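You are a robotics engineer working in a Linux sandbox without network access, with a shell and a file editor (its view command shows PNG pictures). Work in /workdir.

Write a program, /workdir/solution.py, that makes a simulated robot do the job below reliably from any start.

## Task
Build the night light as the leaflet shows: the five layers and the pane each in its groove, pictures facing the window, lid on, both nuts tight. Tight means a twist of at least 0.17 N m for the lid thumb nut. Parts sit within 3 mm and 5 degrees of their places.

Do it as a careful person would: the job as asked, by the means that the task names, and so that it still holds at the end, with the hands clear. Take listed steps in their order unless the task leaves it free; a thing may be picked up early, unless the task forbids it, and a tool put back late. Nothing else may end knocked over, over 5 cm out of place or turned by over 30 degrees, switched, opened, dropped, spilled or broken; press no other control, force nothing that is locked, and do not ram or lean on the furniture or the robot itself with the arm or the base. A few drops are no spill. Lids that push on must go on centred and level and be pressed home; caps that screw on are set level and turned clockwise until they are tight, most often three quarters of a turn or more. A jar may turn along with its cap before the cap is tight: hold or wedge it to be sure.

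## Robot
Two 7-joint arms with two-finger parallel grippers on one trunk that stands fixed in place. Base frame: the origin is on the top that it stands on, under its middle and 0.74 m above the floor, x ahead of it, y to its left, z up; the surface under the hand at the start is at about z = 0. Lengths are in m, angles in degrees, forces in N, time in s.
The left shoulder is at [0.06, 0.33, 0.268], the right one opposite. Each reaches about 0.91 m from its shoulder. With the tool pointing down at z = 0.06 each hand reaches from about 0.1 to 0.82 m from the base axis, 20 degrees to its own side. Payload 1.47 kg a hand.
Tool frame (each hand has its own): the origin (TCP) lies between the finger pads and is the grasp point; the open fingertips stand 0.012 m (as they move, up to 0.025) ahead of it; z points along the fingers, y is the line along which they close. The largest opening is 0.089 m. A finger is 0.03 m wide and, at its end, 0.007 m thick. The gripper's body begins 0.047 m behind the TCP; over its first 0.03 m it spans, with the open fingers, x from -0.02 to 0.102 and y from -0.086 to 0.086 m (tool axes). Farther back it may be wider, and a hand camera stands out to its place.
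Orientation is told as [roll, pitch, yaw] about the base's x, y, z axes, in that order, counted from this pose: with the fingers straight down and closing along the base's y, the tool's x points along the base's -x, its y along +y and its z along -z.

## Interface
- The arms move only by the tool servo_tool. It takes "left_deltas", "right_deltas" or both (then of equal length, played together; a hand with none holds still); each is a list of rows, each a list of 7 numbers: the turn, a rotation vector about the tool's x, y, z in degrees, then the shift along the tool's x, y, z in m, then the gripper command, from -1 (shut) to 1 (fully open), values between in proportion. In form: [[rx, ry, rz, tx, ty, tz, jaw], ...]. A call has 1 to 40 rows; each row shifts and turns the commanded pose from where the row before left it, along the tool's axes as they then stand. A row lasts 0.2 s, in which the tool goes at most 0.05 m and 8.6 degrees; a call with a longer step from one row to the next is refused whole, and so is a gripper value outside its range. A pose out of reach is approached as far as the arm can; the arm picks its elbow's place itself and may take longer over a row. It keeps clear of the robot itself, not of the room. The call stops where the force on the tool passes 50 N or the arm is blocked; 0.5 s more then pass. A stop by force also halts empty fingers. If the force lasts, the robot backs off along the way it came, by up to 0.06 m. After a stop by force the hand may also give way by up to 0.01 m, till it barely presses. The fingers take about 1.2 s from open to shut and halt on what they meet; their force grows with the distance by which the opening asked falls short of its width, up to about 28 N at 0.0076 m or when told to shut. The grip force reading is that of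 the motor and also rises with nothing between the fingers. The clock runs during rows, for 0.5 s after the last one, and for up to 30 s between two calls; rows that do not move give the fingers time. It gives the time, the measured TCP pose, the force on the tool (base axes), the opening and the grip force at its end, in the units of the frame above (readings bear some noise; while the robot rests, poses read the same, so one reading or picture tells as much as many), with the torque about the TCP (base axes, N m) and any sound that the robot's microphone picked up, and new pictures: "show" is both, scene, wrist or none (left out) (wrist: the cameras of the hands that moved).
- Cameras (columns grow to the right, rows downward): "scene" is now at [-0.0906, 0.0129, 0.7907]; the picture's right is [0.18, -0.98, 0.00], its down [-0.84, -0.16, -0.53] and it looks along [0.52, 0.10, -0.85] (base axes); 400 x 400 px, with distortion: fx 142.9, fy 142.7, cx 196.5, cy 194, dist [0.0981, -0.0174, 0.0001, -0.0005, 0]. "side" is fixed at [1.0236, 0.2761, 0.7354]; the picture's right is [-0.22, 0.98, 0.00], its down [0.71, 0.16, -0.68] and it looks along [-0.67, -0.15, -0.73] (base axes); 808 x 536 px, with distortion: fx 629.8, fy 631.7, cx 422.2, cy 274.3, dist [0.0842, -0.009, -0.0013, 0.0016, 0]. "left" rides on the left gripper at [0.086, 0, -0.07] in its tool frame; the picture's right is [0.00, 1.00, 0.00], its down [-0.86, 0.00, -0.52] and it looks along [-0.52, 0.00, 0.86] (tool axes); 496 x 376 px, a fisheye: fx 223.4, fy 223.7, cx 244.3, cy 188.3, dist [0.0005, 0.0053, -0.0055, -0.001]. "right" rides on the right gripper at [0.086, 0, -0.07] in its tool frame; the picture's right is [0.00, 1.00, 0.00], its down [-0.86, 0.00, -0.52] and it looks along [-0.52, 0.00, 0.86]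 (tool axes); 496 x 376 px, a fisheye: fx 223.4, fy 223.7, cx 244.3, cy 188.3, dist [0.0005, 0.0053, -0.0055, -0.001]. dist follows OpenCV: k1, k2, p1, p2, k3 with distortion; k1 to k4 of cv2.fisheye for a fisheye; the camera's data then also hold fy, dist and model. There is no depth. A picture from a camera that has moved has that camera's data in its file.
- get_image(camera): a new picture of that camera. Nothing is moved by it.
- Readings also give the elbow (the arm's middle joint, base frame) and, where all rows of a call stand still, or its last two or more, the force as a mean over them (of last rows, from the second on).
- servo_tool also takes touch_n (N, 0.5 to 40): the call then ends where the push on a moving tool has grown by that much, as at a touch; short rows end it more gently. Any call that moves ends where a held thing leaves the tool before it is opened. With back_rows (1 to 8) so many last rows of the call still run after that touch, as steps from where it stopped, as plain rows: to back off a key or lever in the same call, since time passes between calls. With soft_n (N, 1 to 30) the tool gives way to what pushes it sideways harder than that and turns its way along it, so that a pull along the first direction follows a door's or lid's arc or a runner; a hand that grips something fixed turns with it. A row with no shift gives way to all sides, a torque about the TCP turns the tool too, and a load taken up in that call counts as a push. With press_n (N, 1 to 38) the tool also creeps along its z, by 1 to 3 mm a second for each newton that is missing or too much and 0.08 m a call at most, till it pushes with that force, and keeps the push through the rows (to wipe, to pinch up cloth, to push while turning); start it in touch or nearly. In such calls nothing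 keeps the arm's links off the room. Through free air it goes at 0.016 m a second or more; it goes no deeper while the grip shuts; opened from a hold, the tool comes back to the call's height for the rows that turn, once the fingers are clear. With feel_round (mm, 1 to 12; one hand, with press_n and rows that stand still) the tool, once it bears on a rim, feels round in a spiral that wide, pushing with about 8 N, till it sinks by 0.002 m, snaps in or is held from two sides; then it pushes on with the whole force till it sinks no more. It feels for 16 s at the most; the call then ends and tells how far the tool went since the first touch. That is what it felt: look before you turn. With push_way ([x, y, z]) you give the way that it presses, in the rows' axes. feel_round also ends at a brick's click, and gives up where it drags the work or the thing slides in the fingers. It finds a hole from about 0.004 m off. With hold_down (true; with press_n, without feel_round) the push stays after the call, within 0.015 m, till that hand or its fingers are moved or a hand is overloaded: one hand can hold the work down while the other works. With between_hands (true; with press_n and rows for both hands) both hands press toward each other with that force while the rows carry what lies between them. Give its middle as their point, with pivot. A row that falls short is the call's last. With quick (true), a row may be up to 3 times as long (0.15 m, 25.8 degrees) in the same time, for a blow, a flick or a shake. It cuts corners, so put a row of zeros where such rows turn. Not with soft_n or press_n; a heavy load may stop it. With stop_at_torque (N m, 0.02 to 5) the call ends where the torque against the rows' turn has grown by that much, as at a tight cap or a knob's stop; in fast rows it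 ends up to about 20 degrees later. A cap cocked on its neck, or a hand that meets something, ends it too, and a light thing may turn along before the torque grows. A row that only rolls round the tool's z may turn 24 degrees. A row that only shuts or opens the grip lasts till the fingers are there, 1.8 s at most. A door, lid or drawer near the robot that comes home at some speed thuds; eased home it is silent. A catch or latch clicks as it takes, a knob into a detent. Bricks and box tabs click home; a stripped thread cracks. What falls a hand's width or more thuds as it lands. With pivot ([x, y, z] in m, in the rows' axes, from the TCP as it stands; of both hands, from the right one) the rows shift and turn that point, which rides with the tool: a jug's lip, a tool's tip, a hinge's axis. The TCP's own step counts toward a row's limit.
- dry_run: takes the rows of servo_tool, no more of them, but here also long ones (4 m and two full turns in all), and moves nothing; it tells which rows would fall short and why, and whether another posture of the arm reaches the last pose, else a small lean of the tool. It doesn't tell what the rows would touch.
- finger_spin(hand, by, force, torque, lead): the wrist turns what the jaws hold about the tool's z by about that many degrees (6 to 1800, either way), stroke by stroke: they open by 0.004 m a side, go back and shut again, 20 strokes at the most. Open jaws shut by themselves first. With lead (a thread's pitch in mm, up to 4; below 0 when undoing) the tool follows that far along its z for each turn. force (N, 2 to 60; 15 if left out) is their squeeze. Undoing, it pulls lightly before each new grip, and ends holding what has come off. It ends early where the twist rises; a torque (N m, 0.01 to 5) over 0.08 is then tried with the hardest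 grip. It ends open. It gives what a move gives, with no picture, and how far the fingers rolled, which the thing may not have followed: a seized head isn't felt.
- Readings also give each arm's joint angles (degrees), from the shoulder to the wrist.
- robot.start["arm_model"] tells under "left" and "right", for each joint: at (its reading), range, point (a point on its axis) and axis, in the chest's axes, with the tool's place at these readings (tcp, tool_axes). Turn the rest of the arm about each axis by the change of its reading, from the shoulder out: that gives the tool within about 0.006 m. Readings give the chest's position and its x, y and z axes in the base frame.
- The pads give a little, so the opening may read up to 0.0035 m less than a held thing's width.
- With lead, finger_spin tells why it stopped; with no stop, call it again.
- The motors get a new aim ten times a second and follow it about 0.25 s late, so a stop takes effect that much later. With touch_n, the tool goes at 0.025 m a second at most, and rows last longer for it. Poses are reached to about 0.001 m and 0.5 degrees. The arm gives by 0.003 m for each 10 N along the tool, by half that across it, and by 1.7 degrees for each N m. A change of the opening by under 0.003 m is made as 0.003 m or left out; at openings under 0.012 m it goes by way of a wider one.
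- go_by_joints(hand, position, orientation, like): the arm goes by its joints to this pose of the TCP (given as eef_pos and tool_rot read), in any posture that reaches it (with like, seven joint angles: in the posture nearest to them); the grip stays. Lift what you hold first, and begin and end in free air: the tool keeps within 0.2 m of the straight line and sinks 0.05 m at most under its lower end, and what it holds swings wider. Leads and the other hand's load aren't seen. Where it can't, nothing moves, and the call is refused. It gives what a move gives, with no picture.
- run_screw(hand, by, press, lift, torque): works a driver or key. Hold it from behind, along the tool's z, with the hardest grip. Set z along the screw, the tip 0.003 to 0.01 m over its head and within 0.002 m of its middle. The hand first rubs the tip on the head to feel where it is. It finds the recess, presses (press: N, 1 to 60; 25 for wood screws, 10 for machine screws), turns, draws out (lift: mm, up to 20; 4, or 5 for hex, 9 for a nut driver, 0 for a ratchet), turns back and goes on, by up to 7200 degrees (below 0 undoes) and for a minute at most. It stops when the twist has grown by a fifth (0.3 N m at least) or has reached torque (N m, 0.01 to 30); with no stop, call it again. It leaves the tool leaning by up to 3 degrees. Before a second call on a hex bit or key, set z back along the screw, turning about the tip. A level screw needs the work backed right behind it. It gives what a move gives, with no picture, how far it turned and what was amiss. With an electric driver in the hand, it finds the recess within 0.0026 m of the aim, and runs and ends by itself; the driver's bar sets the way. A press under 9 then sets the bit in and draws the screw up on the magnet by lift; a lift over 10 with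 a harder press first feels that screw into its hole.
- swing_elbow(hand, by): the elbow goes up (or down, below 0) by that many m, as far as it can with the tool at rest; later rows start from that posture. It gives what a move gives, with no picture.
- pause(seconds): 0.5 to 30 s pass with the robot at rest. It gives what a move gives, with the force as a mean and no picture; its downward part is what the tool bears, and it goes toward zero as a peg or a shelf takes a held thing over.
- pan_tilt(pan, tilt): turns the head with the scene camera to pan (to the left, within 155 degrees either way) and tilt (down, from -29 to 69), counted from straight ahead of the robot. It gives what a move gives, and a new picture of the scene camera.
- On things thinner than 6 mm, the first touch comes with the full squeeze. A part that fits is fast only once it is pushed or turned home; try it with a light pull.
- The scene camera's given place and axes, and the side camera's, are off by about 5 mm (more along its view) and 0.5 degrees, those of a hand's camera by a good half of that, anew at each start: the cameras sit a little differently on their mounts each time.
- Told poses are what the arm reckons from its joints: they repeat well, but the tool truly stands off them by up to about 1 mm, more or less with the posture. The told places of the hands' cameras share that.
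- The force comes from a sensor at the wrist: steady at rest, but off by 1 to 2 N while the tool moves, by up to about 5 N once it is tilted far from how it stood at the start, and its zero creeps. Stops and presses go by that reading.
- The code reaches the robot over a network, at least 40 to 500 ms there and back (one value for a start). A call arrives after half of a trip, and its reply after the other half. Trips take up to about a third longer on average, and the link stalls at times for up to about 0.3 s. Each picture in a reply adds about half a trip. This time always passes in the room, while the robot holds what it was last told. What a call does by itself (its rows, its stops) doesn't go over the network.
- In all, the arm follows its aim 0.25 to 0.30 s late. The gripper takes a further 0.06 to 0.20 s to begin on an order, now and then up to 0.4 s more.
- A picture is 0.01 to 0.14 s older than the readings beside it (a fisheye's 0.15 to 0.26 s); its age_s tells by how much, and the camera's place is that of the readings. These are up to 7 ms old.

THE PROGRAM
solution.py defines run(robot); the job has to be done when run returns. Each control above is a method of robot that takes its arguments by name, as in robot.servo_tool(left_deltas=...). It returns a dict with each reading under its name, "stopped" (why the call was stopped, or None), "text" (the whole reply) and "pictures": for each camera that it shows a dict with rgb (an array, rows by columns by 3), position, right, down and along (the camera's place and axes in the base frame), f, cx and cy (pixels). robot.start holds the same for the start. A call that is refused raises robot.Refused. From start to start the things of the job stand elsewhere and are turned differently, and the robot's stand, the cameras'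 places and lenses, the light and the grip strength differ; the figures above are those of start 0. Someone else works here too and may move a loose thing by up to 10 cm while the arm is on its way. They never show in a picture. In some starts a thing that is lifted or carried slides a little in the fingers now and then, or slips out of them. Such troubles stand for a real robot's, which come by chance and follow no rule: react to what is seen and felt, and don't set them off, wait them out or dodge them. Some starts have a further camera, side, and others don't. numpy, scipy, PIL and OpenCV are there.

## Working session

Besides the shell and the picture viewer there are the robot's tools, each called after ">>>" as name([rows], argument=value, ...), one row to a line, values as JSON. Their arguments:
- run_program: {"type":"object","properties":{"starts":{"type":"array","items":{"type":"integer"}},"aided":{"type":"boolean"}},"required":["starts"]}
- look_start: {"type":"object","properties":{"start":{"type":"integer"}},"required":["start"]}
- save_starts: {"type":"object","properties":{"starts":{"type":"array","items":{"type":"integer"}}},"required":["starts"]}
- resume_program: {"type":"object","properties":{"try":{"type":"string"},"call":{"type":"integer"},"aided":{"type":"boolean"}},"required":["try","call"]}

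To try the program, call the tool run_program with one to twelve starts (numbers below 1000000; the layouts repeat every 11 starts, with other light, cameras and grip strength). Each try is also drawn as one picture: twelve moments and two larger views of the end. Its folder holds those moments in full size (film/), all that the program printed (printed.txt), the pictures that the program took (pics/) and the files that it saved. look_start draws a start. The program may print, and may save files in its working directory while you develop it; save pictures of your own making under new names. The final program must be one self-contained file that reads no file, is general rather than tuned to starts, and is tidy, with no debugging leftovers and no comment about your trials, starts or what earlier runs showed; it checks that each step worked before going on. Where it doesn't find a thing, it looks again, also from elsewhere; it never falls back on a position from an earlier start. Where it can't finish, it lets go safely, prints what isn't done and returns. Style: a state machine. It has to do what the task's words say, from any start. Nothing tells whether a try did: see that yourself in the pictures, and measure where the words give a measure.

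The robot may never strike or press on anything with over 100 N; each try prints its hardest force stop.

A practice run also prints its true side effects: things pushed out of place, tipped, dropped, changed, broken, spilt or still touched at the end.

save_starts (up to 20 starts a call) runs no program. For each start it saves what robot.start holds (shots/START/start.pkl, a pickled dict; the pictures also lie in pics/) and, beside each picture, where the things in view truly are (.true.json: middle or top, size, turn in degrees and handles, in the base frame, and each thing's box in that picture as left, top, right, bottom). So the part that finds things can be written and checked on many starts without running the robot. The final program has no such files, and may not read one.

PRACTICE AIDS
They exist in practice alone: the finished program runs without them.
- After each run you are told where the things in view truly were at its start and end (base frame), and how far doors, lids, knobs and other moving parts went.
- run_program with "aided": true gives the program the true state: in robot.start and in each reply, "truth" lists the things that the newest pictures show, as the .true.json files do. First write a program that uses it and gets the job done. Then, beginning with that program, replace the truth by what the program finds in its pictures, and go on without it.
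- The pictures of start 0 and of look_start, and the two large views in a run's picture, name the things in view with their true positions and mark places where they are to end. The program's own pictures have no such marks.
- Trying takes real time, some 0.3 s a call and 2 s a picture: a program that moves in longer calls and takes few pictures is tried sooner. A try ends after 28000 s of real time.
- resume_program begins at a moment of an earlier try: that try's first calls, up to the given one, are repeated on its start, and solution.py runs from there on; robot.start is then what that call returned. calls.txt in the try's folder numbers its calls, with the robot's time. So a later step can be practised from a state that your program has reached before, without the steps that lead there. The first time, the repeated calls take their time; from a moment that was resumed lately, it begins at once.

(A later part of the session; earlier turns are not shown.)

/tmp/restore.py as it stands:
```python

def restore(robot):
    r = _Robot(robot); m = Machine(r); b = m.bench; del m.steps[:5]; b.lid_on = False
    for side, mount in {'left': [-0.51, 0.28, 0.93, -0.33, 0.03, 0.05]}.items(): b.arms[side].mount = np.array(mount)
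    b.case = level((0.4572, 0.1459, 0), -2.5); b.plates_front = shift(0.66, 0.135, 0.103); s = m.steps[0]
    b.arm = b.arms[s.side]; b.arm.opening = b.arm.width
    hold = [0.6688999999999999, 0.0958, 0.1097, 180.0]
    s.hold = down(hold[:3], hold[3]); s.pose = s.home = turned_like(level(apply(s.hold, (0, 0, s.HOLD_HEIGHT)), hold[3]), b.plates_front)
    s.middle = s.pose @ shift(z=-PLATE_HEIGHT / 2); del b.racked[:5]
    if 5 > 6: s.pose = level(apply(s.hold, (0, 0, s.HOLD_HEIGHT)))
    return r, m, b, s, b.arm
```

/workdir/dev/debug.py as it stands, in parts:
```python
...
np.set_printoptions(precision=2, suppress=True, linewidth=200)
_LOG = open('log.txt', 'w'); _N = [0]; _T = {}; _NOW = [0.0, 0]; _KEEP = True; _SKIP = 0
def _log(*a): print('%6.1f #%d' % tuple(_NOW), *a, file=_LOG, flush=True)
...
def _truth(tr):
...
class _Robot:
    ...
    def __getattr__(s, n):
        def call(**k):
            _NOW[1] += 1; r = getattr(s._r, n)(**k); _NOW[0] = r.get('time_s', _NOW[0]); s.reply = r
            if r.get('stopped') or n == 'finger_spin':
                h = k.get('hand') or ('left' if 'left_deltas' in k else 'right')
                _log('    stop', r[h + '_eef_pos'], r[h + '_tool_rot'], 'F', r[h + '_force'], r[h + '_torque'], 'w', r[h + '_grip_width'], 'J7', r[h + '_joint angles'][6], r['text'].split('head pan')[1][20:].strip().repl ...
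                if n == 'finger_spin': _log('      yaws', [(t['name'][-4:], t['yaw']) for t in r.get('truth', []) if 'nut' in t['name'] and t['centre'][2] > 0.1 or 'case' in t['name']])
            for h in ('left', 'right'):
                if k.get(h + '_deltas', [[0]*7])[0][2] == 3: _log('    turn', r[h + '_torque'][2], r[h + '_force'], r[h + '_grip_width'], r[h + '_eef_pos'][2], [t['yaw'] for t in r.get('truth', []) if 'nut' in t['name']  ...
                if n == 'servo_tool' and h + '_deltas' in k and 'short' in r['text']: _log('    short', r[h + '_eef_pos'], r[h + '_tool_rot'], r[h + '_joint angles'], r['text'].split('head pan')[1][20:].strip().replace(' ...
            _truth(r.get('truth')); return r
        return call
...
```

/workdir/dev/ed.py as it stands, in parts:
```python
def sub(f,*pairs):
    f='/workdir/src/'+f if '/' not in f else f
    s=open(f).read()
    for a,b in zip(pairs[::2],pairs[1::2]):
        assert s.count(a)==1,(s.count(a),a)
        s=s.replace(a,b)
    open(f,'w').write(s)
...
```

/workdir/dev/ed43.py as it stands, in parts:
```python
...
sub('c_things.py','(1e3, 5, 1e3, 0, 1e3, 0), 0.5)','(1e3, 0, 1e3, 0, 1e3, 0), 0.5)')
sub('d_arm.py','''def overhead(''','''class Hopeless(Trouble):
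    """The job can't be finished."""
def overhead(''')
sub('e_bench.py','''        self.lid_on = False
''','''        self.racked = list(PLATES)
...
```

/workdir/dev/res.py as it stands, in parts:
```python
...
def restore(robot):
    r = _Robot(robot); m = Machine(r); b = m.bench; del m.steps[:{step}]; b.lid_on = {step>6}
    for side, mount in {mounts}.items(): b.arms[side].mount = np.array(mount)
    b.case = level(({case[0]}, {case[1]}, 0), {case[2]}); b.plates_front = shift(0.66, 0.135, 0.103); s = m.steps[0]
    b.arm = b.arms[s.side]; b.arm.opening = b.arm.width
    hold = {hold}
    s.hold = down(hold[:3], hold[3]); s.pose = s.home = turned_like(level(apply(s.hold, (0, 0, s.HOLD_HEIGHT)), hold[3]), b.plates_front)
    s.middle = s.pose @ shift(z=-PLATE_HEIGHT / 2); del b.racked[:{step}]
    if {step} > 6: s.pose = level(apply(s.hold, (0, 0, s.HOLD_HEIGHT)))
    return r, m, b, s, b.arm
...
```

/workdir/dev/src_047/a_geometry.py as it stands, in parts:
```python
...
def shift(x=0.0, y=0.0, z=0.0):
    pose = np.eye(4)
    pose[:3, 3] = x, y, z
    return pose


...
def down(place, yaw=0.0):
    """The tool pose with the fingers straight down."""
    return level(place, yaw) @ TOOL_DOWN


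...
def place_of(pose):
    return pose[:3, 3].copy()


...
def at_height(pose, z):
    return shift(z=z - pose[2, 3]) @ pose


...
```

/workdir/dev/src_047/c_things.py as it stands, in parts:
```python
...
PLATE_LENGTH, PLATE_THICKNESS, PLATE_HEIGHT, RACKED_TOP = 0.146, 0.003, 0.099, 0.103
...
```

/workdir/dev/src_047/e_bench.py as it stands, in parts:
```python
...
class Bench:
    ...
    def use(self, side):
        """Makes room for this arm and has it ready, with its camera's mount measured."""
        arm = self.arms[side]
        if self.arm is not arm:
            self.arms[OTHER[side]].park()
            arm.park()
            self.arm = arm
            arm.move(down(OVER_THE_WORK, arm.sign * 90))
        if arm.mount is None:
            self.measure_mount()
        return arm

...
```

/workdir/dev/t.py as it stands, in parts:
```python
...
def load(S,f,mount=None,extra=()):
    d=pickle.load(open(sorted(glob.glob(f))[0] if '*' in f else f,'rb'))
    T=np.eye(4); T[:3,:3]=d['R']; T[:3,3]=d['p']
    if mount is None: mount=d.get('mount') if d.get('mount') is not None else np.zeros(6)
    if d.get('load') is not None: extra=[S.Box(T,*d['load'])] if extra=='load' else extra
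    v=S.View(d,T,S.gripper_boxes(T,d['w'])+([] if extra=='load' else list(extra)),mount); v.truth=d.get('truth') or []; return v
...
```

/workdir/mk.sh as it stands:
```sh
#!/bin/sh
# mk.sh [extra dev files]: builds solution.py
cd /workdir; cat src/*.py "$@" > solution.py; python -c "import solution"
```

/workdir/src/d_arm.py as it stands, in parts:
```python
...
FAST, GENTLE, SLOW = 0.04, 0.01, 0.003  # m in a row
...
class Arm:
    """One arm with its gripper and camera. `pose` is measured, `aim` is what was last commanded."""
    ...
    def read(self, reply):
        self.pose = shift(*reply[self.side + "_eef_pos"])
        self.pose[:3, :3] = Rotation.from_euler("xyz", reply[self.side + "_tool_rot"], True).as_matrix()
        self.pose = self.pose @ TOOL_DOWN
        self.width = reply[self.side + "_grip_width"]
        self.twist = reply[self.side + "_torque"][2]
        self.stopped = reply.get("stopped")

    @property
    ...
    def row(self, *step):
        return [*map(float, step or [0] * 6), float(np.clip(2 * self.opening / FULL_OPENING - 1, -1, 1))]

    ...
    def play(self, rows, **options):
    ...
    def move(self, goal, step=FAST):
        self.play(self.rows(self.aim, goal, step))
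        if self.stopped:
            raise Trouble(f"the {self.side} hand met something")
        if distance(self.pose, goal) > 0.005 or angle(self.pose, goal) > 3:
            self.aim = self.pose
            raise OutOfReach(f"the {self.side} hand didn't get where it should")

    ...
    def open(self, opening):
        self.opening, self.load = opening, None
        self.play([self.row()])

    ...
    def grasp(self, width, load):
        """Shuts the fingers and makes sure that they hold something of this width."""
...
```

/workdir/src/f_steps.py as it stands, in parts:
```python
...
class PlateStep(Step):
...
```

>>> run_program(starts=[52], aided=true)

```text
start 52: the program ran to its end; ended at 84 s after 83 calls; force stops 0; side effects: none; picture: runs/052_start52/film.png
truly, at the start (base frame, m): night light case middle [0.446, 0.155, 0.066], turned -167.0 degrees; sky layer middle [0.652, 0.13, 0.054], turned -176.0 degrees; mountain layer middle [0.661, 0.017, 0.054], turned -176.0 degrees; forest layer middle [0.646, 0.206, 0.054], turned -176.0 degrees; cottage layer middle [0.658, 0.055, 0.054], turned -176.0 degrees; meadow layer middle [0.649, 0.168, 0.054], turned -176.0 degrees; night light pane middle [0.655, 0.093, 0.054], turned -176.0 degrees; lamp lid middle [0.192, 0.085, 0.03], turned 168.0 degrees; lid thumb nut middle [0.255, 0.184, 0.013], turned 78.0 degrees; lid thumb nut middle [0.177, 0.201, 0.013], turned 78.0 degrees; night light leaflet middle [0.381, -0.151, 0.133], turned -179.0 degrees; lamp lid board middle [0.202, 0.129, 0.008], turned 168.0 degrees; layer rack middle [0.653, 0.112, 0.008], turned -176.0 degrees
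truly, at the end (base frame, m): night light case middle [0.446, 0.155, 0.066], turned -167.0 degrees; sky layer middle [0.652, 0.13, 0.054], turned -176.0 degrees; mountain layer middle [0.661, 0.017, 0.054], turned -176.0 degrees; forest layer middle [0.646, 0.206, 0.054], turned -176.0 degrees; cottage layer middle [0.658, 0.055, 0.054], turned -176.0 degrees; meadow layer middle [0.649, 0.168, 0.054], turned -176.0 degrees; night light pane middle [0.655, 0.093, 0.054], turned -176.0 degrees; lamp lid middle [0.192, 0.085, 0.03], turned 168.0 degrees; lid thumb nut middle [0.255, 0.184, 0.013], turned 78.0 degrees; lid thumb nut middle [0.177, 0.201, 0.013], turned 78.0 degrees; layer rack middle [0.653, 0.112, 0.008], turned -176.0 degrees; night light leaflet middle [0.381, -0.151, 0.133], turned -179.0 degrees; lamp lid board middle [0.202, 0.129, 0.008], turned 168.0 degrees
[0.3883, -0.0497, 0.29] [0.0, 0.0, 0.1] [36.4, -9.1, 3.8, 116.5, 0.6, 72.6, -140.1] [0.3705, 0.2772, 0.3679]
start [([0.381, -0.151, 0.133], -179.0)]
pause [([0.381, -0.151, 0.133], -179.0)]
right [([0.381, -0.151, 0.133], -179.0)]
left [([0.381, -0.151, 0.133], -179.0)]
use left [([0.381, -0.151, 0.133], -179.0)]
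use right [([0.381, -0.151, 0.133], -179.0)]
```

```bash
cd /workdir; ./mk.sh dev/debug.py
```

```text
(no output)
```

>>> run_program(starts=[52], aided=true)

```text
start 52: the program ran to its end; ended at 725 s after 380 calls; force stops 0; side effects: none; picture: runs/053_start52/film.png
truly, at the start (base frame, m): night light case middle [0.446, 0.155, 0.066], turned -167.0 degrees; sky layer middle [0.652, 0.13, 0.054], turned -176.0 degrees; mountain layer middle [0.661, 0.017, 0.054], turned -176.0 degrees; forest layer middle [0.646, 0.206, 0.054], turned -176.0 degrees; cottage layer middle [0.658, 0.055, 0.054], turned -176.0 degrees; meadow layer middle [0.649, 0.168, 0.054], turned -176.0 degrees; night light pane middle [0.655, 0.093, 0.054], turned -176.0 degrees; lamp lid middle [0.192, 0.085, 0.03], turned 168.0 degrees; lid thumb nut middle [0.255, 0.184, 0.013], turned 78.0 degrees; lid thumb nut middle [0.177, 0.201, 0.013], turned 78.0 degrees; night light leaflet middle [0.381, -0.151, 0.133], turned -179.0 degrees; lamp lid board middle [0.202, 0.129, 0.008], turned 168.0 degrees; layer rack middle [0.653, 0.112, 0.008], turned -176.0 degrees
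truly, at the end (base frame, m): night light case middle [0.446, 0.154, 0.066], turned -168.0 degrees; sky layer middle [0.454, 0.117, 0.062], turned -168.0 degrees; mountain layer middle [0.451, 0.132, 0.062], turned -168.0 degrees; forest layer middle [0.448, 0.147, 0.062], turned -168.0 degrees; cottage layer middle [0.445, 0.161, 0.062], turned -168.0 degrees; meadow layer middle [0.442, 0.175, 0.062], turned -168.0 degrees; night light pane middle [0.437, 0.19, 0.062], turned -168.0 degrees; lamp lid middle [0.446, 0.154, 0.126], turned 12.0 degrees; lid thumb nut middle [0.367, 0.137, 0.127], turned 76.0 degrees; lid thumb nut middle [0.525, 0.17, 0.127], turned -119.0 degrees; night light leaflet middle [0.381, -0.151, 0.133], turned -179.0 degrees
```

```bash
cd /workdir; grep -B4 -A2 "leaflet" runs/053_start52/log.txt | tail -n +8 | cut -c1-200
```

```text
(no output)
```

```bash
cd /workdir; python - <<'E'
import cv2,glob,numpy as np
rows=[]
for run in ('051_start52','051_start63'):
    fs=sorted(glob.glob('runs/%s/film/*.png'%run)); ims=[cv2.imread(f) for f in fs]; print([f.split('/')[-1] for f in fs[8:]])
    rows.append(np.hstack([cv2.absdiff(i,ims[0])[:,120:520] for i in ims[8:]]))
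cv2.imwrite('v1.png',np.vstack(rows))
E
for r in 051_start52 053_start52; do echo $r; awk '/lid FIND/{f=1} f' runs/$r/log.txt | grep "look\|J7" | sed 's/ F .* J7/ J7/; s/r\[.*//' | cut -c1-84 | tail -n +8 | awk '{$1="";print}' | tr '\n' ';'; echo; done
```

```text
['08_283s.png', '09_373s.png', '10_526s.png', '11_711s.png']
['08_398s.png', '09_496s.png', '10_755s.png', '11_845s.png']
051_start52
 #252 look 42 right [246.2 73. 180.8] y-12.6; #257 look 43 right [190.2 84.7 88.8] y-12.6; #263 look 44 right [411.9 147.8 239.6] y-166.7; #266 look 45 right [445.9 156.1 185.1] y-166.7; #270 stop [0.4469, 0.1563, 0.1451] [0.0, 0.3, -166.7] J7 11.6 stopped in; #271 stop [0.4468, 0.1562, 0.145] [0.1, 0.6, -166.9] J7 11.8 stopped in r; #276 look 46 right [429.6 152.1 210. ] y-167.0; #282 look 47 right [340.2 183.6 179.9] y-0.2; #287 look 48 right [254.6 183.6 66.9] y-0.2; #295 look 49 right [441.2 155.4 184.2] y-166.8; #299 stop [0.5259, 0.1743, 0.1498] [0.1, -0.1, -166.8] J7 15.5 stopped in; #300 stop [0.5259, 0.1743, 0.1498] [0.1, -0.1, -166.8] J7 15.5 stopped in; #303 stop [0.5259, 0.1731, 0.1502] [-0.4, 0.9, -167.3] J7 12.9 fingers ro; #304 stop [0.5264, 0.1737, 0.1486] [-0.5, 0.7, -170.3] J7 15.9 fingers ro; #316 look 50 right [441.9 154.7 184.9] y-167.0; #319 look 51 right [500.5 168.5 185. ] y-167.0; #325 look 52 right [340.9 184. 180.1] y-0.0; #330 look 53 right [261.7 200.9 180.3] y0.1; #335 look 54 right [177. 200.4 68. ] y-0.0; #344 look 55 right [451.6 156.5 185.1] y12.9; #349 stop [0.3673, 0.1365, 0.1504] [-0.1, 0.1, 12.8] J7 -159.1 stopped in; #350 stop [0.3673, 0.1365, 0.1504] [-0.1, 0.0, 12.9] J7 -159.2 stopped in; #353 stop [0.3652, 0.1377, 0.1496] [0.1, -0.5, -166.6] J7 10.7 fingers ro; #354 stop [0.3657, 0.1398, 0.1478] [-0.4, -0.8, -118.8] J7 -30.6 fingers; #365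 look 56 right [451.4 156.9 184.8] y13.3; #368 look 57 right [393.1 142.8 184.7] y13.4;
053_start52
 #247 look 42 right [246.7 73.8 180.2] y-12.5; #252 look 43 right [190.5 84.2 89.3] y-12.5; #258 look 44 right [412.3 146.2 240.1] y-167.0; #261 look 45 right [446.6 155.3 185. ] y-166.9; #269 stop [0.4478, 0.1562, 0.1446] [0.0, 0.3, -166.4] J7 52.2 stopped in; #270 stop [0.4473, 0.1559, 0.1446] [0.0, 0.4, -166.7] J7 52.5 stopped in; #275 look 46 right [429.5 151.8 209.6] y-166.8; #281 look 47 right [261.9 201.6 178.9] y-0.3; #286 look 48 right [176.4 201.5 66. ] y-0.3; #300 look 49 right [440.4 155.6 184. ] y-166.8; #308 stop [0.5255, 0.1738, 0.1493] [0.2, 0.1, -166.6] J7 44.3 stopped in; #309 stop [0.5255, 0.1738, 0.1493] [0.2, 0.1, -166.6] J7 44.3 stopped in; #312 stop [0.5262, 0.1722, 0.1485] [-0.5, -0.8, -167.6] J7 37.8 fingers r; #313 stop [0.5262, 0.1714, 0.1455] [-0.8, -0.4, -125.2] J7 -3.3 fingers r; #326 look 50 right [441.9 154.7 185.1] y-167.0; #329 look 51 right [500.2 167.7 185. ] y-167.0; #335 look 52 right [342.3 183.1 180.4] y-0.1; #340 look 53 right [254.1 184.9 68.2] y-0.1; #349 look 54 right [452.3 155.4 183.7] y12.1; #355 stop [0.3674, 0.137, 0.1499] [0.0, -0.3, 12.4] J7 -120.8 stopped in; #356 stop [0.3672, 0.1377, 0.1499] [-0.1, -0.2, 12.4] J7 -120.8 stopped i; #359 stop [0.3666, 0.1369, 0.149] [-0.6, -0.5, -168.3] J7 49.1 fingers ro; #360 stop [0.3668, 0.137, 0.1473] [-0.9, 0.0, -104.2] J7 -11.6 fingers ro; #375 look 55 right [451.7 155. 185.3] y11.9; #378 look 56 right [393.2 142.8 185.2] y11.9;
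```

View /workdir/v1.png

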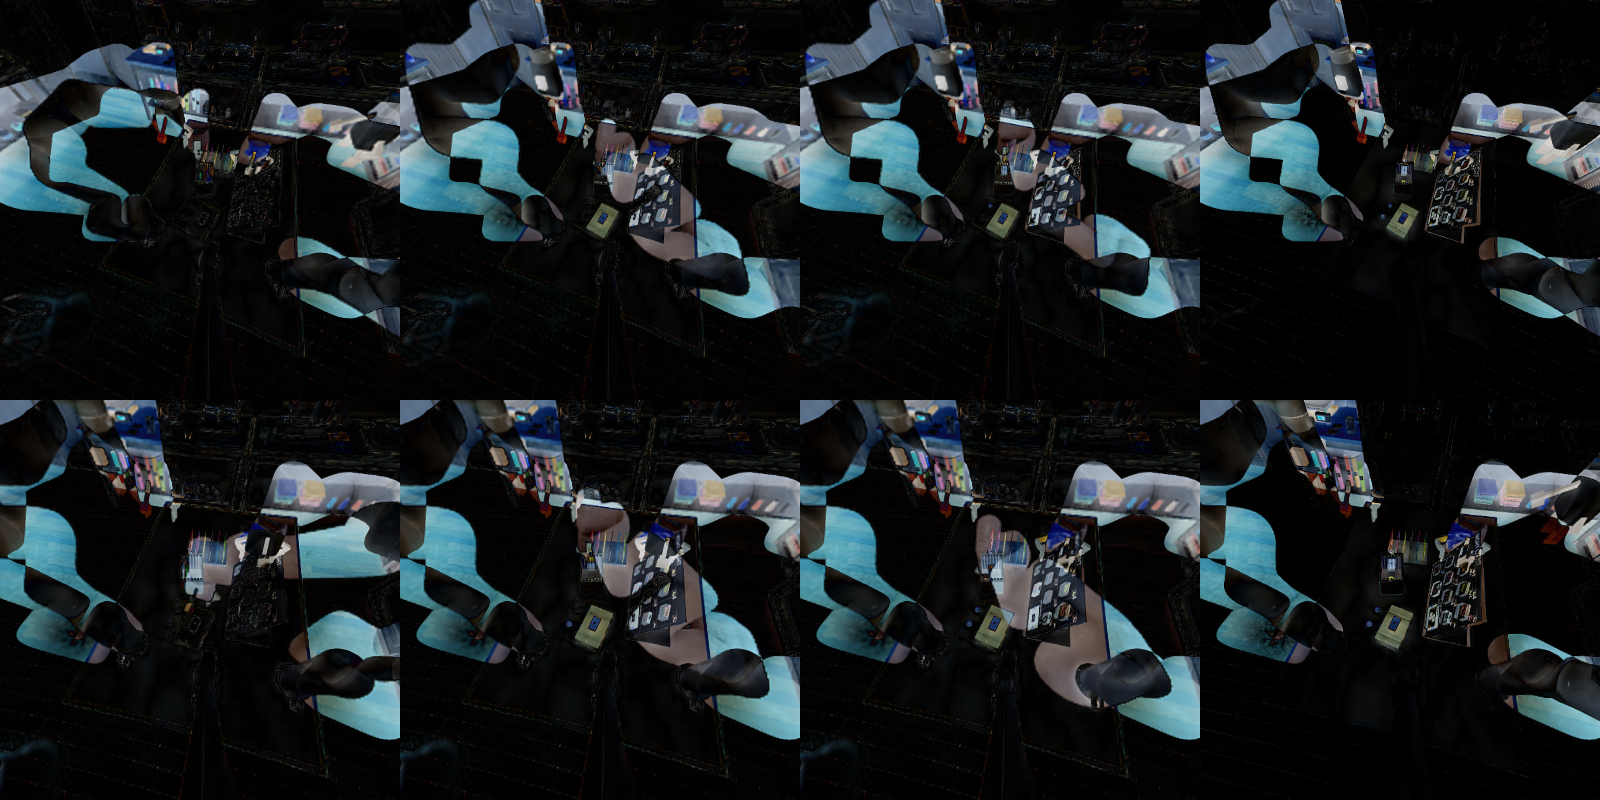

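```bash
cd /workdir; python - <<'E'
s=open('dev/debug.py').read()
s=s.replace("            _truth(r.get('truth')); return r","            if n in ('servo_tool', 'finger_spin', 'go_by_joints', 'swing_elbow'): print(_NOW[1], *r['right_elbow'], *r['right_eef_pos'], *r['right_joint angles'], *r['left_elbow'], *r['left_eef_pos'], *r['left_joint angles'], file=_ELB, flush=True)\n            _truth(r.get('truth')); return r")
s=s.replace("_LOG = open(","_ELB = open('elbow.txt', 'w'); _LOG = open(")
open('dev/debug.py','w').write(s)
s=open('dev/res.py').read()
s=s.replace("    hold = {hold}\n","    hold = {hold}\n    if hold is None: return r, m, b, s, b.arm\n")
open('dev/res.py','w').write(s)
E
cat > dev/e28.py <<'E'

def run(robot):
    r, m, b, s, arm = restore(robot)
    del b.racked[:]
    m.run(); _log('END cpu %.0f' % _tm.process_time())
E
python dev/res.py 051_start52 246 dev/e28.py
```

```text
6 {'left': [2.69, 1.77, 2.28, -0.39, 0.04, -0.04], 'right': [0.17, -2.22, -2.39, -0.26, 0.01, -0.31]} (0.44589999999999996, 0.1554, 13.3) None
```

>>> resume_program(try="051_start52", call=246, aided=true)

```text
start 52: the program ran to its end; ended at 727 s after 140 calls; force stops 0; side effects: none; picture: runs/054_start52/film.png
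truly, at the start (base frame, m): night light case middle [0.446, 0.155, 0.066], turned -167.0 degrees; sky layer middle [0.652, 0.13, 0.054], turned -176.0 degrees; mountain layer middle [0.661, 0.017, 0.054], turned -176.0 degrees; forest layer middle [0.646, 0.206, 0.054], turned -176.0 degrees; cottage layer middle [0.658, 0.055, 0.054], turned -176.0 degrees; meadow layer middle [0.649, 0.168, 0.054], turned -176.0 degrees; night light pane middle [0.655, 0.093, 0.054], turned -176.0 degrees; lamp lid middle [0.192, 0.085, 0.03], turned 168.0 degrees; lid thumb nut middle [0.255, 0.184, 0.013], turned 78.0 degrees; lid thumb nut middle [0.177, 0.201, 0.013], turned 78.0 degrees; night light leaflet middle [0.381, -0.151, 0.133], turned -179.0 degrees; lamp lid board middle [0.202, 0.129, 0.008], turned 168.0 degrees; layer rack middle [0.653, 0.112, 0.008], turned -176.0 degrees
truly, at the end (base frame, m): night light case middle [0.447, 0.155, 0.066], turned -168.0 degrees; sky layer middle [0.455, 0.118, 0.062], turned -168.0 degrees; mountain layer middle [0.451, 0.133, 0.062], turned -168.0 degrees; forest layer middle [0.448, 0.147, 0.062], turned -168.0 degrees; cottage layer middle [0.445, 0.162, 0.062], turned -168.0 degrees; meadow layer middle [0.442, 0.177, 0.062], turned -168.0 degrees; night light pane middle [0.439, 0.191, 0.062], turned -168.0 degrees; lamp lid middle [0.447, 0.156, 0.126], turned 12.0 degrees; lid thumb nut middle [0.526, 0.172, 0.127], turned -116.0 degrees; lid thumb nut middle [0.368, 0.138, 0.127], turned 65.0 degrees; night light leaflet middle [0.381, -0.151, 0.133], turned -179.0 degrees
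```

```bash
cd /workdir; python - <<'E'
import numpy as np
np.set_printoptions(precision=3,suppress=True,linewidth=200)
a=np.loadtxt('runs/054_start52/elbow.txt'); last=None
for r in a:
    if last is None or np.abs(r[1:4]-last).max()>0.03: print(int(r[0]),r[1:4],r[4:7],r[7:14].round(0)); last=r[1:4]
E
grep "J7" runs/054_start52/log.txt | sed 's/ F .* J7/ J7/' | cut -c1-90;  cat start0/pics/000_scene.true.json 2>/dev/null | head -0; python - <<'E'
import json,glob
for t in json.load(open(sorted(glob.glob('/workdir/shots/8/pics/*scene*.true.json'))[0])):
    if 'leaflet' in t['name']: print(t)
E
```

```text
1 [ 0.271 -0.209  0.439] [0.489 0.155 0.219] [  20.   48.   52.   63.  -36.   84. -115.]
3 [ 0.213 -0.211  0.494] [0.42  0.149 0.34 ] [ 27.  33.  43.  61. -22.  93. -26.]
8 [ 0.058 -0.283  0.562] [0.245 0.071 0.18 ] [   1.   -5.   64.  128.    5.   54. -106.]
13 [ 0.147 -0.269  0.546] [0.192 0.084 0.088] [  8.  14.  64. 134. -20.  41. -80.]
16 [ 0.177 -0.251  0.53 ] [0.192 0.085 0.048] [ 16.  21.  55. 135. -30.  36. -73.]
18 [ 0.01  -0.283  0.558] [0.192 0.085 0.2  ] [   2.  -13.   68.  127.   14.   59. -106.]
19 [ 0.208 -0.231  0.506] [0.411 0.146 0.241] [ 23.  28.  41.  84. -19.  74.  52.]
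25 [ 0.24  -0.216  0.475] [0.445 0.155 0.173] [ 24.  38.  39.  82. -24.  69.  52.]
48 [ 0.273 -0.216  0.442] [0.254 0.184 0.066] [ 17.  49.  63. 105. -51.  60. -78.]
55 [ 0.247 -0.237  0.48 ] [0.254 0.184 0.179] [ 12.  41.  73. 100. -41.  72. -84.]
59 [ 0.265 -0.162  0.405] [0.525 0.174 0.179] [ 33.  54.  31.  49. -25.  82.  44.]
76 [ 0.193 -0.187  0.493] [0.441 0.154 0.185] [44. 31. 10. 82. -5. 67. 41.]
79 [ 0.228 -0.16   0.446] [0.5   0.168 0.185] [43. 43.  9. 62. -6. 75. 38.]
85 [ 0.204 -0.214  0.501] [0.341 0.182 0.18 ] [  28.   30.   42.   92.  -22.   66. -105.]
94 [ 0.148 -0.23   0.534] [0.194 0.179 0.181] [ 32.  19.  48. 108. -16.  60. -93.]
95 [ 0.183 -0.179  0.493] [0.176 0.199 0.069] [ 40.  33.  41. 110. -28.  48. -84.]
104 [ 0.152 -0.227  0.532] [0.194 0.181 0.179] [ 32.  20.  49. 108. -17.  60. -93.]
105 [ 0.244 -0.213  0.471] [0.452 0.157 0.184] [  23.   39.   40.   78.  -25.   72. -127.]
108 [ 0.203 -0.243  0.514] [0.369 0.138 0.18 ] [  18.   26.   45.   99.  -20.   63. -122.]
118 [ 0.168 -0.213  0.519] [0.368 0.138 0.149] [ 42.  22.  17. 102.  -7.  57.  48.]
133 [ 0.247 -0.215  0.469] [0.452 0.157 0.185] [  22.   40.   42.   78.  -27.   72. -126.]
136 [ 0.218 -0.238  0.503] [0.393 0.144 0.185] [  18.   30.   46.   93.  -23.   66. -122.]
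139 [ 0.202 -0.176  0.479] [0.393 0.144 0.421] [  37.   37.   44.   38.  -27.  111. -128.]
140 [ 0.011 -0.296  0.56 ] [ 0.42  -0.329  0.419] [-21. -21.  16. 105.   6.  95. -96.]
 385.5 #33     stop [0.4451, 0.156, 0.1449] [0.2, -0.2, -166.7] J7 52.7 stopped in row 12 
 386.6 #34     stop [0.4454, 0.1562, 0.1447] [0.1, -0.2, -166.7] J7 52.6 stopped in row 2 
 425.9 #62     stop [0.525, 0.1741, 0.1491] [0.1, 0.1, -166.6] J7 44.2 stopped in row 9 (r
 427.2 #63     stop [0.525, 0.1741, 0.149] [0.1, 0.0, -166.6] J7 44.2 stopped in row 3 (ri
 491.4 #66     stop [0.5257, 0.1731, 0.1495] [-0.6, 0.1, -167.2] J7 37.8 fingers rolled: 9
 540.5 #67     stop [0.5264, 0.1721, 0.1475] [-0.5, 0.5, -128.0] J7 -0.3 fingers rolled: 5
 597.5 #114     stop [0.3683, 0.1381, 0.1494] [-0.1, -0.2, 12.4] J7 -120.8 stopped in row 
 598.7 #115     stop [0.3683, 0.1381, 0.1494] [-0.1, -0.3, 12.4] J7 -120.8 stopped in row 
 653.6 #118     stop [0.3683, 0.1379, 0.1489] [-0.5, -0.7, -167.2] J7 48.1 fingers rolled:
 700.3 #119     stop [0.3678, 0.1381, 0.1476] [-0.6, -0.1, -112.5] J7 -3.6 fingers rolled:Traceback (most recent call last):
  File "<stdin>", line 3, in <module>
TypeError: string indices must be integers, not 'str'
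```

```bash
cd /workdir; cat > solution.py <<'E'
def run(robot):
    s = robot.start
    print(s['right_elbow'], s['right_joint angles'], s['right_eef_pos'], [(x['centre'], x['yaw'], x['size']) for x in robot.get_image(camera='scene')['truth'] if 'leaflet' in x['name']])
    for by in (0.05, 0.2):
        r = robot.swing_elbow(hand='right', by=by); print(r['right_elbow'], r['right_joint angles'], r['right_eef_pos'], r['time_s'], r['text'][-150:])
E
grep -h "J7" runs/051_start5[2-9]/log.txt runs/051_start6*/log.txt | grep "right hand\|rolled" | sed 's/ F .* J7/ J7/' | awk '{for(i=1;i<=NF;i++) if($i=="J7") printf "%s/%s ", $(i-1), $(i+1)} END {print ""}' | sed 's/\]//g' | cut -c1-1800
```

```text
-166.7/11.6 -166.9/11.8 -166.8/15.5 -166.8/15.5 -167.3/12.9 -170.3/15.9 12.8/-159.1 12.9/-159.2 -166.6/10.7 -118.8/-30.6 155.2/85.4 155.2/85.4 155.4/76.8 155.4/76.7 155.8/68.8 -138.1/5.6 -25.4/-85.1 -25.3/-85.0 153.9/85.5 -147.6/29.9 -178.9/25.9 -178.9/25.9 -178.3/26.5 -178.3/26.5 -177.9/24.5 -114.6/-37.9 -0.4/-143.8 -0.4/-143.8 179.2/28.4 -117.3/-29.2 177.6/26.1 177.5/26.0 177.8/25.4 177.8/25.6 177.6/23.3 -127.9/-30.3 -2.7/-143.9 -2.7/-143.9 177.9/27.6 -142.2/-7.3 -179.1/64.5 -179.2/64.4 -179.3/55.8 -179.2/55.7 -179.5/49.8 -131.4/3.5 -0.7/-105.7 -0.7/-105.4 178.6/65.2 -136.9/23.7 -0.7/-104.6 164.8/35.7 164.7/35.2 164.7/35.1 164.9/31.8 164.7/32.1 164.4/31.1 -130.4/-32.3 -17.2/-128.3 -17.2/-128.3 162.7/42.2 -134.9/-14.0 9.7/-90.5 9.5/-90.2 9.0/-89.9 9.0/-90.5 9.5/-90.8 9.5/-90.8 9.0/-89.8 9.0/-89.8 9.5/-91.4 9.5/-91.3 150.0/90.7 149.9/90.7 150.2/81.8 150.1/81.9 149.9/74.3 -178.8/43.8 -31.1/-79.2 -31.2/-79.2 -31.1/-78.7 -31.1/-78.7 148.6/90.2 -167.7/49.0 -167.0/12.0 -167.0/12.1 -166.5/14.1 -166.5/14.0 -167.3/12.5 -167.7/12.9 5.5/-151.1 5.5/-151.0 -173.5/18.2 -109.0/-39.0 178.4/65.6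 178.4/65.6 178.7/58.7 178.7/58.7 178.7/49.6 -141.7/11.2 -2.2/-107.6 -2.2/-107.6 177.5/64.2 -126.0/10.2 -12.2/-111.3 -166.9/11.9 -167.0/11.8 -166.8/15.4 -167.2/15.8 -167.4/14.1 -103.3/-49.6 12.3/-161.0 12.3/-161.0 -158.8/4.6 -117.6/-31.5 
```

>>> resume_program(try="051_start52", call=300, aided=true)

```text
start 52: the program ran to its end; ended at 419 s after 3 calls; force stops 0; side effects: light nut0 is still touched; picture: runs/055_start52/film.png
truly, at the start (base frame, m): night light case middle [0.446, 0.155, 0.066], turned -167.0 degrees; sky layer middle [0.652, 0.13, 0.054], turned -176.0 degrees; mountain layer middle [0.661, 0.017, 0.054], turned -176.0 degrees; forest layer middle [0.646, 0.206, 0.054], turned -176.0 degrees; cottage layer middle [0.658, 0.055, 0.054], turned -176.0 degrees; meadow layer middle [0.649, 0.168, 0.054], turned -176.0 degrees; night light pane middle [0.655, 0.093, 0.054], turned -176.0 degrees; lamp lid middle [0.192, 0.085, 0.03], turned 168.0 degrees; lid thumb nut middle [0.255, 0.184, 0.013], turned 78.0 degrees; lid thumb nut middle [0.177, 0.201, 0.013], turned 78.0 degrees; night light leaflet middle [0.381, -0.151, 0.133], turned -179.0 degrees; lamp lid board middle [0.202, 0.129, 0.008], turned 168.0 degrees; layer rack middle [0.653, 0.112, 0.008], turned -176.0 degrees
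truly, at the end (base frame, m): night light case middle [0.447, 0.155, 0.066], turned -167.0 degrees; sky layer middle [0.455, 0.118, 0.062], turned -167.0 degrees; mountain layer middle [0.451, 0.133, 0.062], turned -167.0 degrees; forest layer middle [0.448, 0.148, 0.062], turned -167.0 degrees; cottage layer middle [0.444, 0.163, 0.062], turned -167.0 degrees; meadow layer middle [0.441, 0.177, 0.062], turned -167.0 degrees; night light pane middle [0.437, 0.191, 0.062], turned -166.0 degrees; lamp lid middle [0.447, 0.156, 0.126], turned 13.0 degrees; lid thumb nut middle [0.525, 0.174, 0.131], turned -100.0 degrees; lid thumb nut middle [0.177, 0.201, 0.013], turned 78.0 degrees; layer rack middle [0.653, 0.112, 0.008], turned -176.0 degrees; night light leaflet middle [0.381, -0.151, 0.133], turned -179.0 degrees; lamp lid board middle [0.202, 0.129, 0.008], turned 168.0 degrees
[0.1871, -0.0809, 0.3709] [-107.5, -64.6, 117.8, 51.4, 53.1, 86.7, 15.5] [0.5259, 0.1743, 0.1497] [([0.381, -0.151, 0.133], -179.0, [0.42, 0.193, 0.265])]
[0.1871, -0.0809, 0.3709] [-107.5, -64.6, 117.8, 51.3, 53.1, 86.7, 15.5] [0.5259, 0.1743, 0.1497] 417.0 -0.0809, 0.3709]
chest position: [-0.0001, 0.0001, 0.268]
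chest axes: [[1.0, 0.0, 0.0], [0.0, 1.0, 0.0], [0.0, 0.0, 1.0]]
head pan, tilt: [18.3, 59.6]
[0.1871, -0.0809, 0.3709] [-107.5, -64.7, 117.8, 51.3, 53.1, 86.7, 15.6] [0.5259, 0.1743, 0.1497] 418.7 e arm can: row 1
chest position: [-0.0001, 0.0001, 0.268]
chest axes: [[1.0, 0.0, 0.0], [0.0, 1.0, 0.0], [0.0, 0.0, 1.0]]
head pan, tilt: [18.3, 59.6]
```

```bash
cd /workdir; cat > solution.py <<'E'
def run(robot):
    s = robot.start
    print(s['right_elbow'], s['right_joint angles'], s['right_eef_pos'], [(x['centre'], x['yaw']) for x in robot.get_image(camera='scene')['truth'] if 'leaflet' in x['name']])
E
python - <<'E'
import pickle
d=pickle.load(open('/workdir/shots/8/start.pkl','rb')); m=d['arm_model']['right']
print(m.keys() if isinstance(m,dict) else m)
for k,v in m.items(): print(k,v)
E
tail -4 runs/051_start52/calls.txt
```

```text
dict_keys(['at', 'range', 'point', 'axis', 'slides', 'tcp', 'tool_axes'])
at [25.35, 2.06, 9.84, 94.71, -0.4, 83.26, -144.76]
range [[-175.0, 175.0], [-116.0, 118.0], [-175.0, 175.0], [-3.0, 181.0], [-175.0, 175.0], [-95.0, 178.0], [-175.0, 175.0]]
point [[0.06, -0.33, 0.0], [0.06, -0.33, 0.0], [0.0695, -0.3255, 0.2928], [0.1124, -0.2953, 0.291], [0.3979, -0.0942, 0.3278], [0.3979, -0.0942, 0.3278], [0.46, -0.0504, 0.2308]]
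axis [[0.0, 0.0, 1.0], [-0.4282, 0.9037, 0.0], [0.0324, 0.0154, 0.9994], [-0.5763, 0.8172, 0.0061], [0.8112, 0.5729, -0.1173], [-0.577, 0.8168, -0.0009], [0.0005, -0.0007, -1.0]]
slides [False, False, False, False, False, False, False]
tcp [0.4601, -0.0505, 0.081]
tool_axes [[-1.0, 0.0, -0.0005], [0.0, 1.0, -0.0007], [0.0005, -0.0007, -1.0]]
367 705.3 s servo_tool
368 705.4 s get_image
369 707.4 s servo_tool
370 710.6 s go_by_joints
```

>>> resume_program(try="051_start52", call=369, aided=true)

```text
start 52: the program ran to its end; ended at 708 s after 1 calls; force stops 0; side effects: none; picture: runs/056_start52/film.png
truly, at the start (base frame, m): night light case middle [0.446, 0.155, 0.066], turned -167.0 degrees; sky layer middle [0.652, 0.13, 0.054], turned -176.0 degrees; mountain layer middle [0.661, 0.017, 0.054], turned -176.0 degrees; forest layer middle [0.646, 0.206, 0.054], turned -176.0 degrees; cottage layer middle [0.658, 0.055, 0.054], turned -176.0 degrees; meadow layer middle [0.649, 0.168, 0.054], turned -176.0 degrees; night light pane middle [0.655, 0.093, 0.054], turned -176.0 degrees; lamp lid middle [0.192, 0.085, 0.03], turned 168.0 degrees; lid thumb nut middle [0.255, 0.184, 0.013], turned 78.0 degrees; lid thumb nut middle [0.177, 0.201, 0.013], turned 78.0 degrees; night light leaflet middle [0.381, -0.151, 0.133], turned -179.0 degrees; lamp lid board middle [0.202, 0.129, 0.008], turned 168.0 degrees; layer rack middle [0.653, 0.112, 0.008], turned -176.0 degrees
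truly, at the end (base frame, m): night light case middle [0.444, 0.155, 0.066], turned -168.0 degrees; cottage layer middle [0.442, 0.163, 0.062], turned -168.0 degrees; meadow layer middle [0.439, 0.177, 0.062], turned -168.0 degrees; night light pane middle [0.435, 0.192, 0.062], turned -168.0 degrees; lamp lid middle [0.444, 0.156, 0.126], turned 12.0 degrees; lid thumb nut middle [0.523, 0.172, 0.127], turned -117.0 degrees; lid thumb nut middle [0.365, 0.138, 0.127], turned 74.0 degrees; night light leaflet middle [0.386, -0.143, 0.133], turned 180.0 degrees
[0.1571, -0.1439, 0.4789] [-107.5, -37.0, 136.4, 38.2, 26.3, 111.1, -148.2] [0.3928, 0.1437, 0.4197] [([0.386, -0.143, 0.133], 180.0)]
```

```bash
cd /workdir; cat > solution.py <<'E'
import pickle
def run(robot):
    s = robot.start
    for i in range(2):
        r = robot.get_image(camera='left'); print(r['time_s'], r['left_eef_pos'], r['left_grip_width'], r['left_grip_force'], [(x['centre'], x['yaw'], x['tilt']) for x in r['truth'] if 'sky' in x['name']])
        robot.pause(seconds=3)
E
```

```text
(no output)
```

>>> resume_program(try="051_start61", call=56, aided=true)

```text
start 61: the program crashed; ended at 67 s after 1 calls; force stops 0; side effects: light sky is still touched; picture: runs/057_start61/film.png
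truly, at the start (base frame, m): night light case middle [0.457, 0.167, 0.066], turned 176.0 degrees; sky layer middle [0.67, 0.134, 0.054], turned -180.0 degrees; mountain layer middle [0.67, 0.02, 0.054], turned -180.0 degrees; forest layer middle [0.67, 0.21, 0.054], turned -180.0 degrees; cottage layer middle [0.67, 0.058, 0.054], turned -180.0 degrees; meadow layer middle [0.67, 0.172, 0.054], turned -180.0 degrees; night light pane middle [0.67, 0.096, 0.054], turned -180.0 degrees; lamp lid middle [0.229, 0.093, 0.03], turned -165.0 degrees; lid thumb nut middle [0.24, 0.209, 0.013], turned 105.0 degrees; lid thumb nut middle [0.162, 0.189, 0.013], turned 105.0 degrees; night light leaflet middle [0.404, -0.16, 0.133], turned 179.0 degrees; lamp lid board middle [0.218, 0.136, 0.008], turned -165.0 degrees; layer rack middle [0.67, 0.115, 0.008], turned -180.0 degrees
truly, at the end (base frame, m): night light case middle [0.457, 0.167, 0.066], turned 176.0 degrees; sky layer middle [0.669, 0.134, 0.193], turned 180.0 degrees; mountain layer middle [0.67, 0.02, 0.054], turned -180.0 degrees; forest layer middle [0.67, 0.21, 0.054], turned -180.0 degrees; cottage layer middle [0.67, 0.058, 0.054], turned -180.0 degrees; meadow layer middle [0.67, 0.172, 0.054], turned -180.0 degrees; night light pane middle [0.67, 0.096, 0.054], turned -180.0 degrees; lamp lid middle [0.229, 0.093, 0.03], turned -165.0 degrees; lid thumb nut middle [0.24, 0.209, 0.013], turned 105.0 degrees; lid thumb nut middle [0.162, 0.189, 0.013], turned 105.0 degrees; layer rack middle [0.67, 0.115, 0.008], turned -180.0 degrees; night light leaflet middle [0.404, -0.16, 0.133], turned 179.0 degrees; yellow t-shirt middle [0.846, -0.152, 0.023], its own corners (two of the hem, then the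 upper outer ends) [[0.935, -0.133, 0.002], [0.865, -0.074, 0.015], [0.791, -0.065, 0.011], [0.881, -0.254, 0.001]], the middle of its top edge [0.739, -0.12, 0.014], 24% lying open
Traceback (most recent call last):
  File "solution.py", line 5, in run
    r = robot.get_image(camera='left'); print(r['time_s'], r['left_eef_pos'], r['left_grip_width'], r['left_grip_force'], [(x['centre'], x['yaw'], x['tilt']) for x in r['truth'] if 'sky' in x['name']])
                                              ~^^^^^^^^^^
KeyError: 'time_s'
```

```bash
cd /workdir; cat > dev/e29.py <<'E'

DEEPER = 0.014
def run(robot):
    r = _Robot(robot); arm = Arm(r, 'left'); arm.opening = arm.width
    def tell(tag):
        t = r.get_image(camera='left')['truth']; t = [x for x in t if 'sky' in x['name']]
        print(tag, np.round(place_of(arm.pose) * 1000), arm.width, [(np.round((x['centre'] - place_of(arm.pose)) * 1000), x['yaw'], x['tilt']) for x in t])
    arm.move(shift(z=-DEEPER) @ arm.aim, GENTLE); arm.grasp(PLATE_THICKNESS, PlateStep.LOAD); tell('grasped')
    try:
        arm.move(at_height(arm.aim, 0.25 - DEEPER), GENTLE); tell('lifted')
        arm.move(down((0.4538, 0.1292, 0.25 - DEEPER), 175.8), 0.02); tell('carried')
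        arm.play([arm.row()] * 10); tell('later')
    except Trouble as t: tell(str(t))
E
./mk.sh dev/debug.py dev/e29.py
```

```text
(no output)
```

>>> resume_program(try="051_start61", call=54, aided=true)

```text
start 61: the program ran to its end; ended at 71 s after 7 calls; force stops 0; side effects: none; picture: runs/058_start61/film.png
truly, at the start (base frame, m): night light case middle [0.457, 0.167, 0.066], turned 176.0 degrees; sky layer middle [0.67, 0.134, 0.054], turned -180.0 degrees; mountain layer middle [0.67, 0.02, 0.054], turned -180.0 degrees; forest layer middle [0.67, 0.21, 0.054], turned -180.0 degrees; cottage layer middle [0.67, 0.058, 0.054], turned -180.0 degrees; meadow layer middle [0.67, 0.172, 0.054], turned -180.0 degrees; night light pane middle [0.67, 0.096, 0.054], turned -180.0 degrees; lamp lid middle [0.229, 0.093, 0.03], turned -165.0 degrees; lid thumb nut middle [0.24, 0.209, 0.013], turned 105.0 degrees; lid thumb nut middle [0.162, 0.189, 0.013], turned 105.0 degrees; night light leaflet middle [0.404, -0.16, 0.133], turned 179.0 degrees; lamp lid board middle [0.218, 0.136, 0.008], turned -165.0 degrees; layer rack middle [0.67, 0.115, 0.008], turned -180.0 degrees
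truly, at the end (base frame, m): night light case middle [0.457, 0.167, 0.066], turned 176.0 degrees; sky layer middle [0.464, 0.128, 0.124], turned 174.0 degrees; mountain layer middle [0.67, 0.02, 0.054], turned -180.0 degrees; forest layer middle [0.67, 0.21, 0.054], turned -180.0 degrees; cottage layer middle [0.67, 0.058, 0.054], turned -180.0 degrees; meadow layer middle [0.67, 0.172, 0.054], turned -180.0 degrees; night light pane middle [0.67, 0.096, 0.054], turned -180.0 degrees; lamp lid middle [0.229, 0.093, 0.03], turned -165.0 degrees; lid thumb nut middle [0.24, 0.209, 0.013], turned 105.0 degrees; lid thumb nut middle [0.162, 0.189, 0.013], turned 105.0 degrees; layer rack middle [0.67, 0.115, 0.008], turned -180.0 degrees; night light leaflet middle [0.404, -0.16, 0.133], turned 179.0 degrees; lamp lid board middle [0.218, 0.136, 0.008], turned -165.0 degrees
grasped [669. 134.  96.] 0.0029 [(array([  1.,   0., -42.]), 180.0, 0)]
lifted [669. 134. 237.] 0.0029 [(array([  1.,   0., -42.]), 180.0, 0)]
it slipped out of the fingers [453. 129. 236.] 0.0 [(array([  11.,   -1., -112.]), 174.0, 39)]
```

```bash
cd /workdir/dev; python - <<'E'
from ed import *
sub('d_arm.py','''        self.stopped = reply.get("stopped")
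''','''        self.contorted = abs(reply[self.side + "_joint angles"][0]) > 80  # its elbow then hangs low
        self.stopped = reply.get("stopped")
''')
sub('e_bench.py','''        if self.arm is not arm:
''','''        if self.arm is not arm or arm.contorted:
''')
E
cd ..; ./mk.sh dev/debug.py
```

```text
(no output)
```

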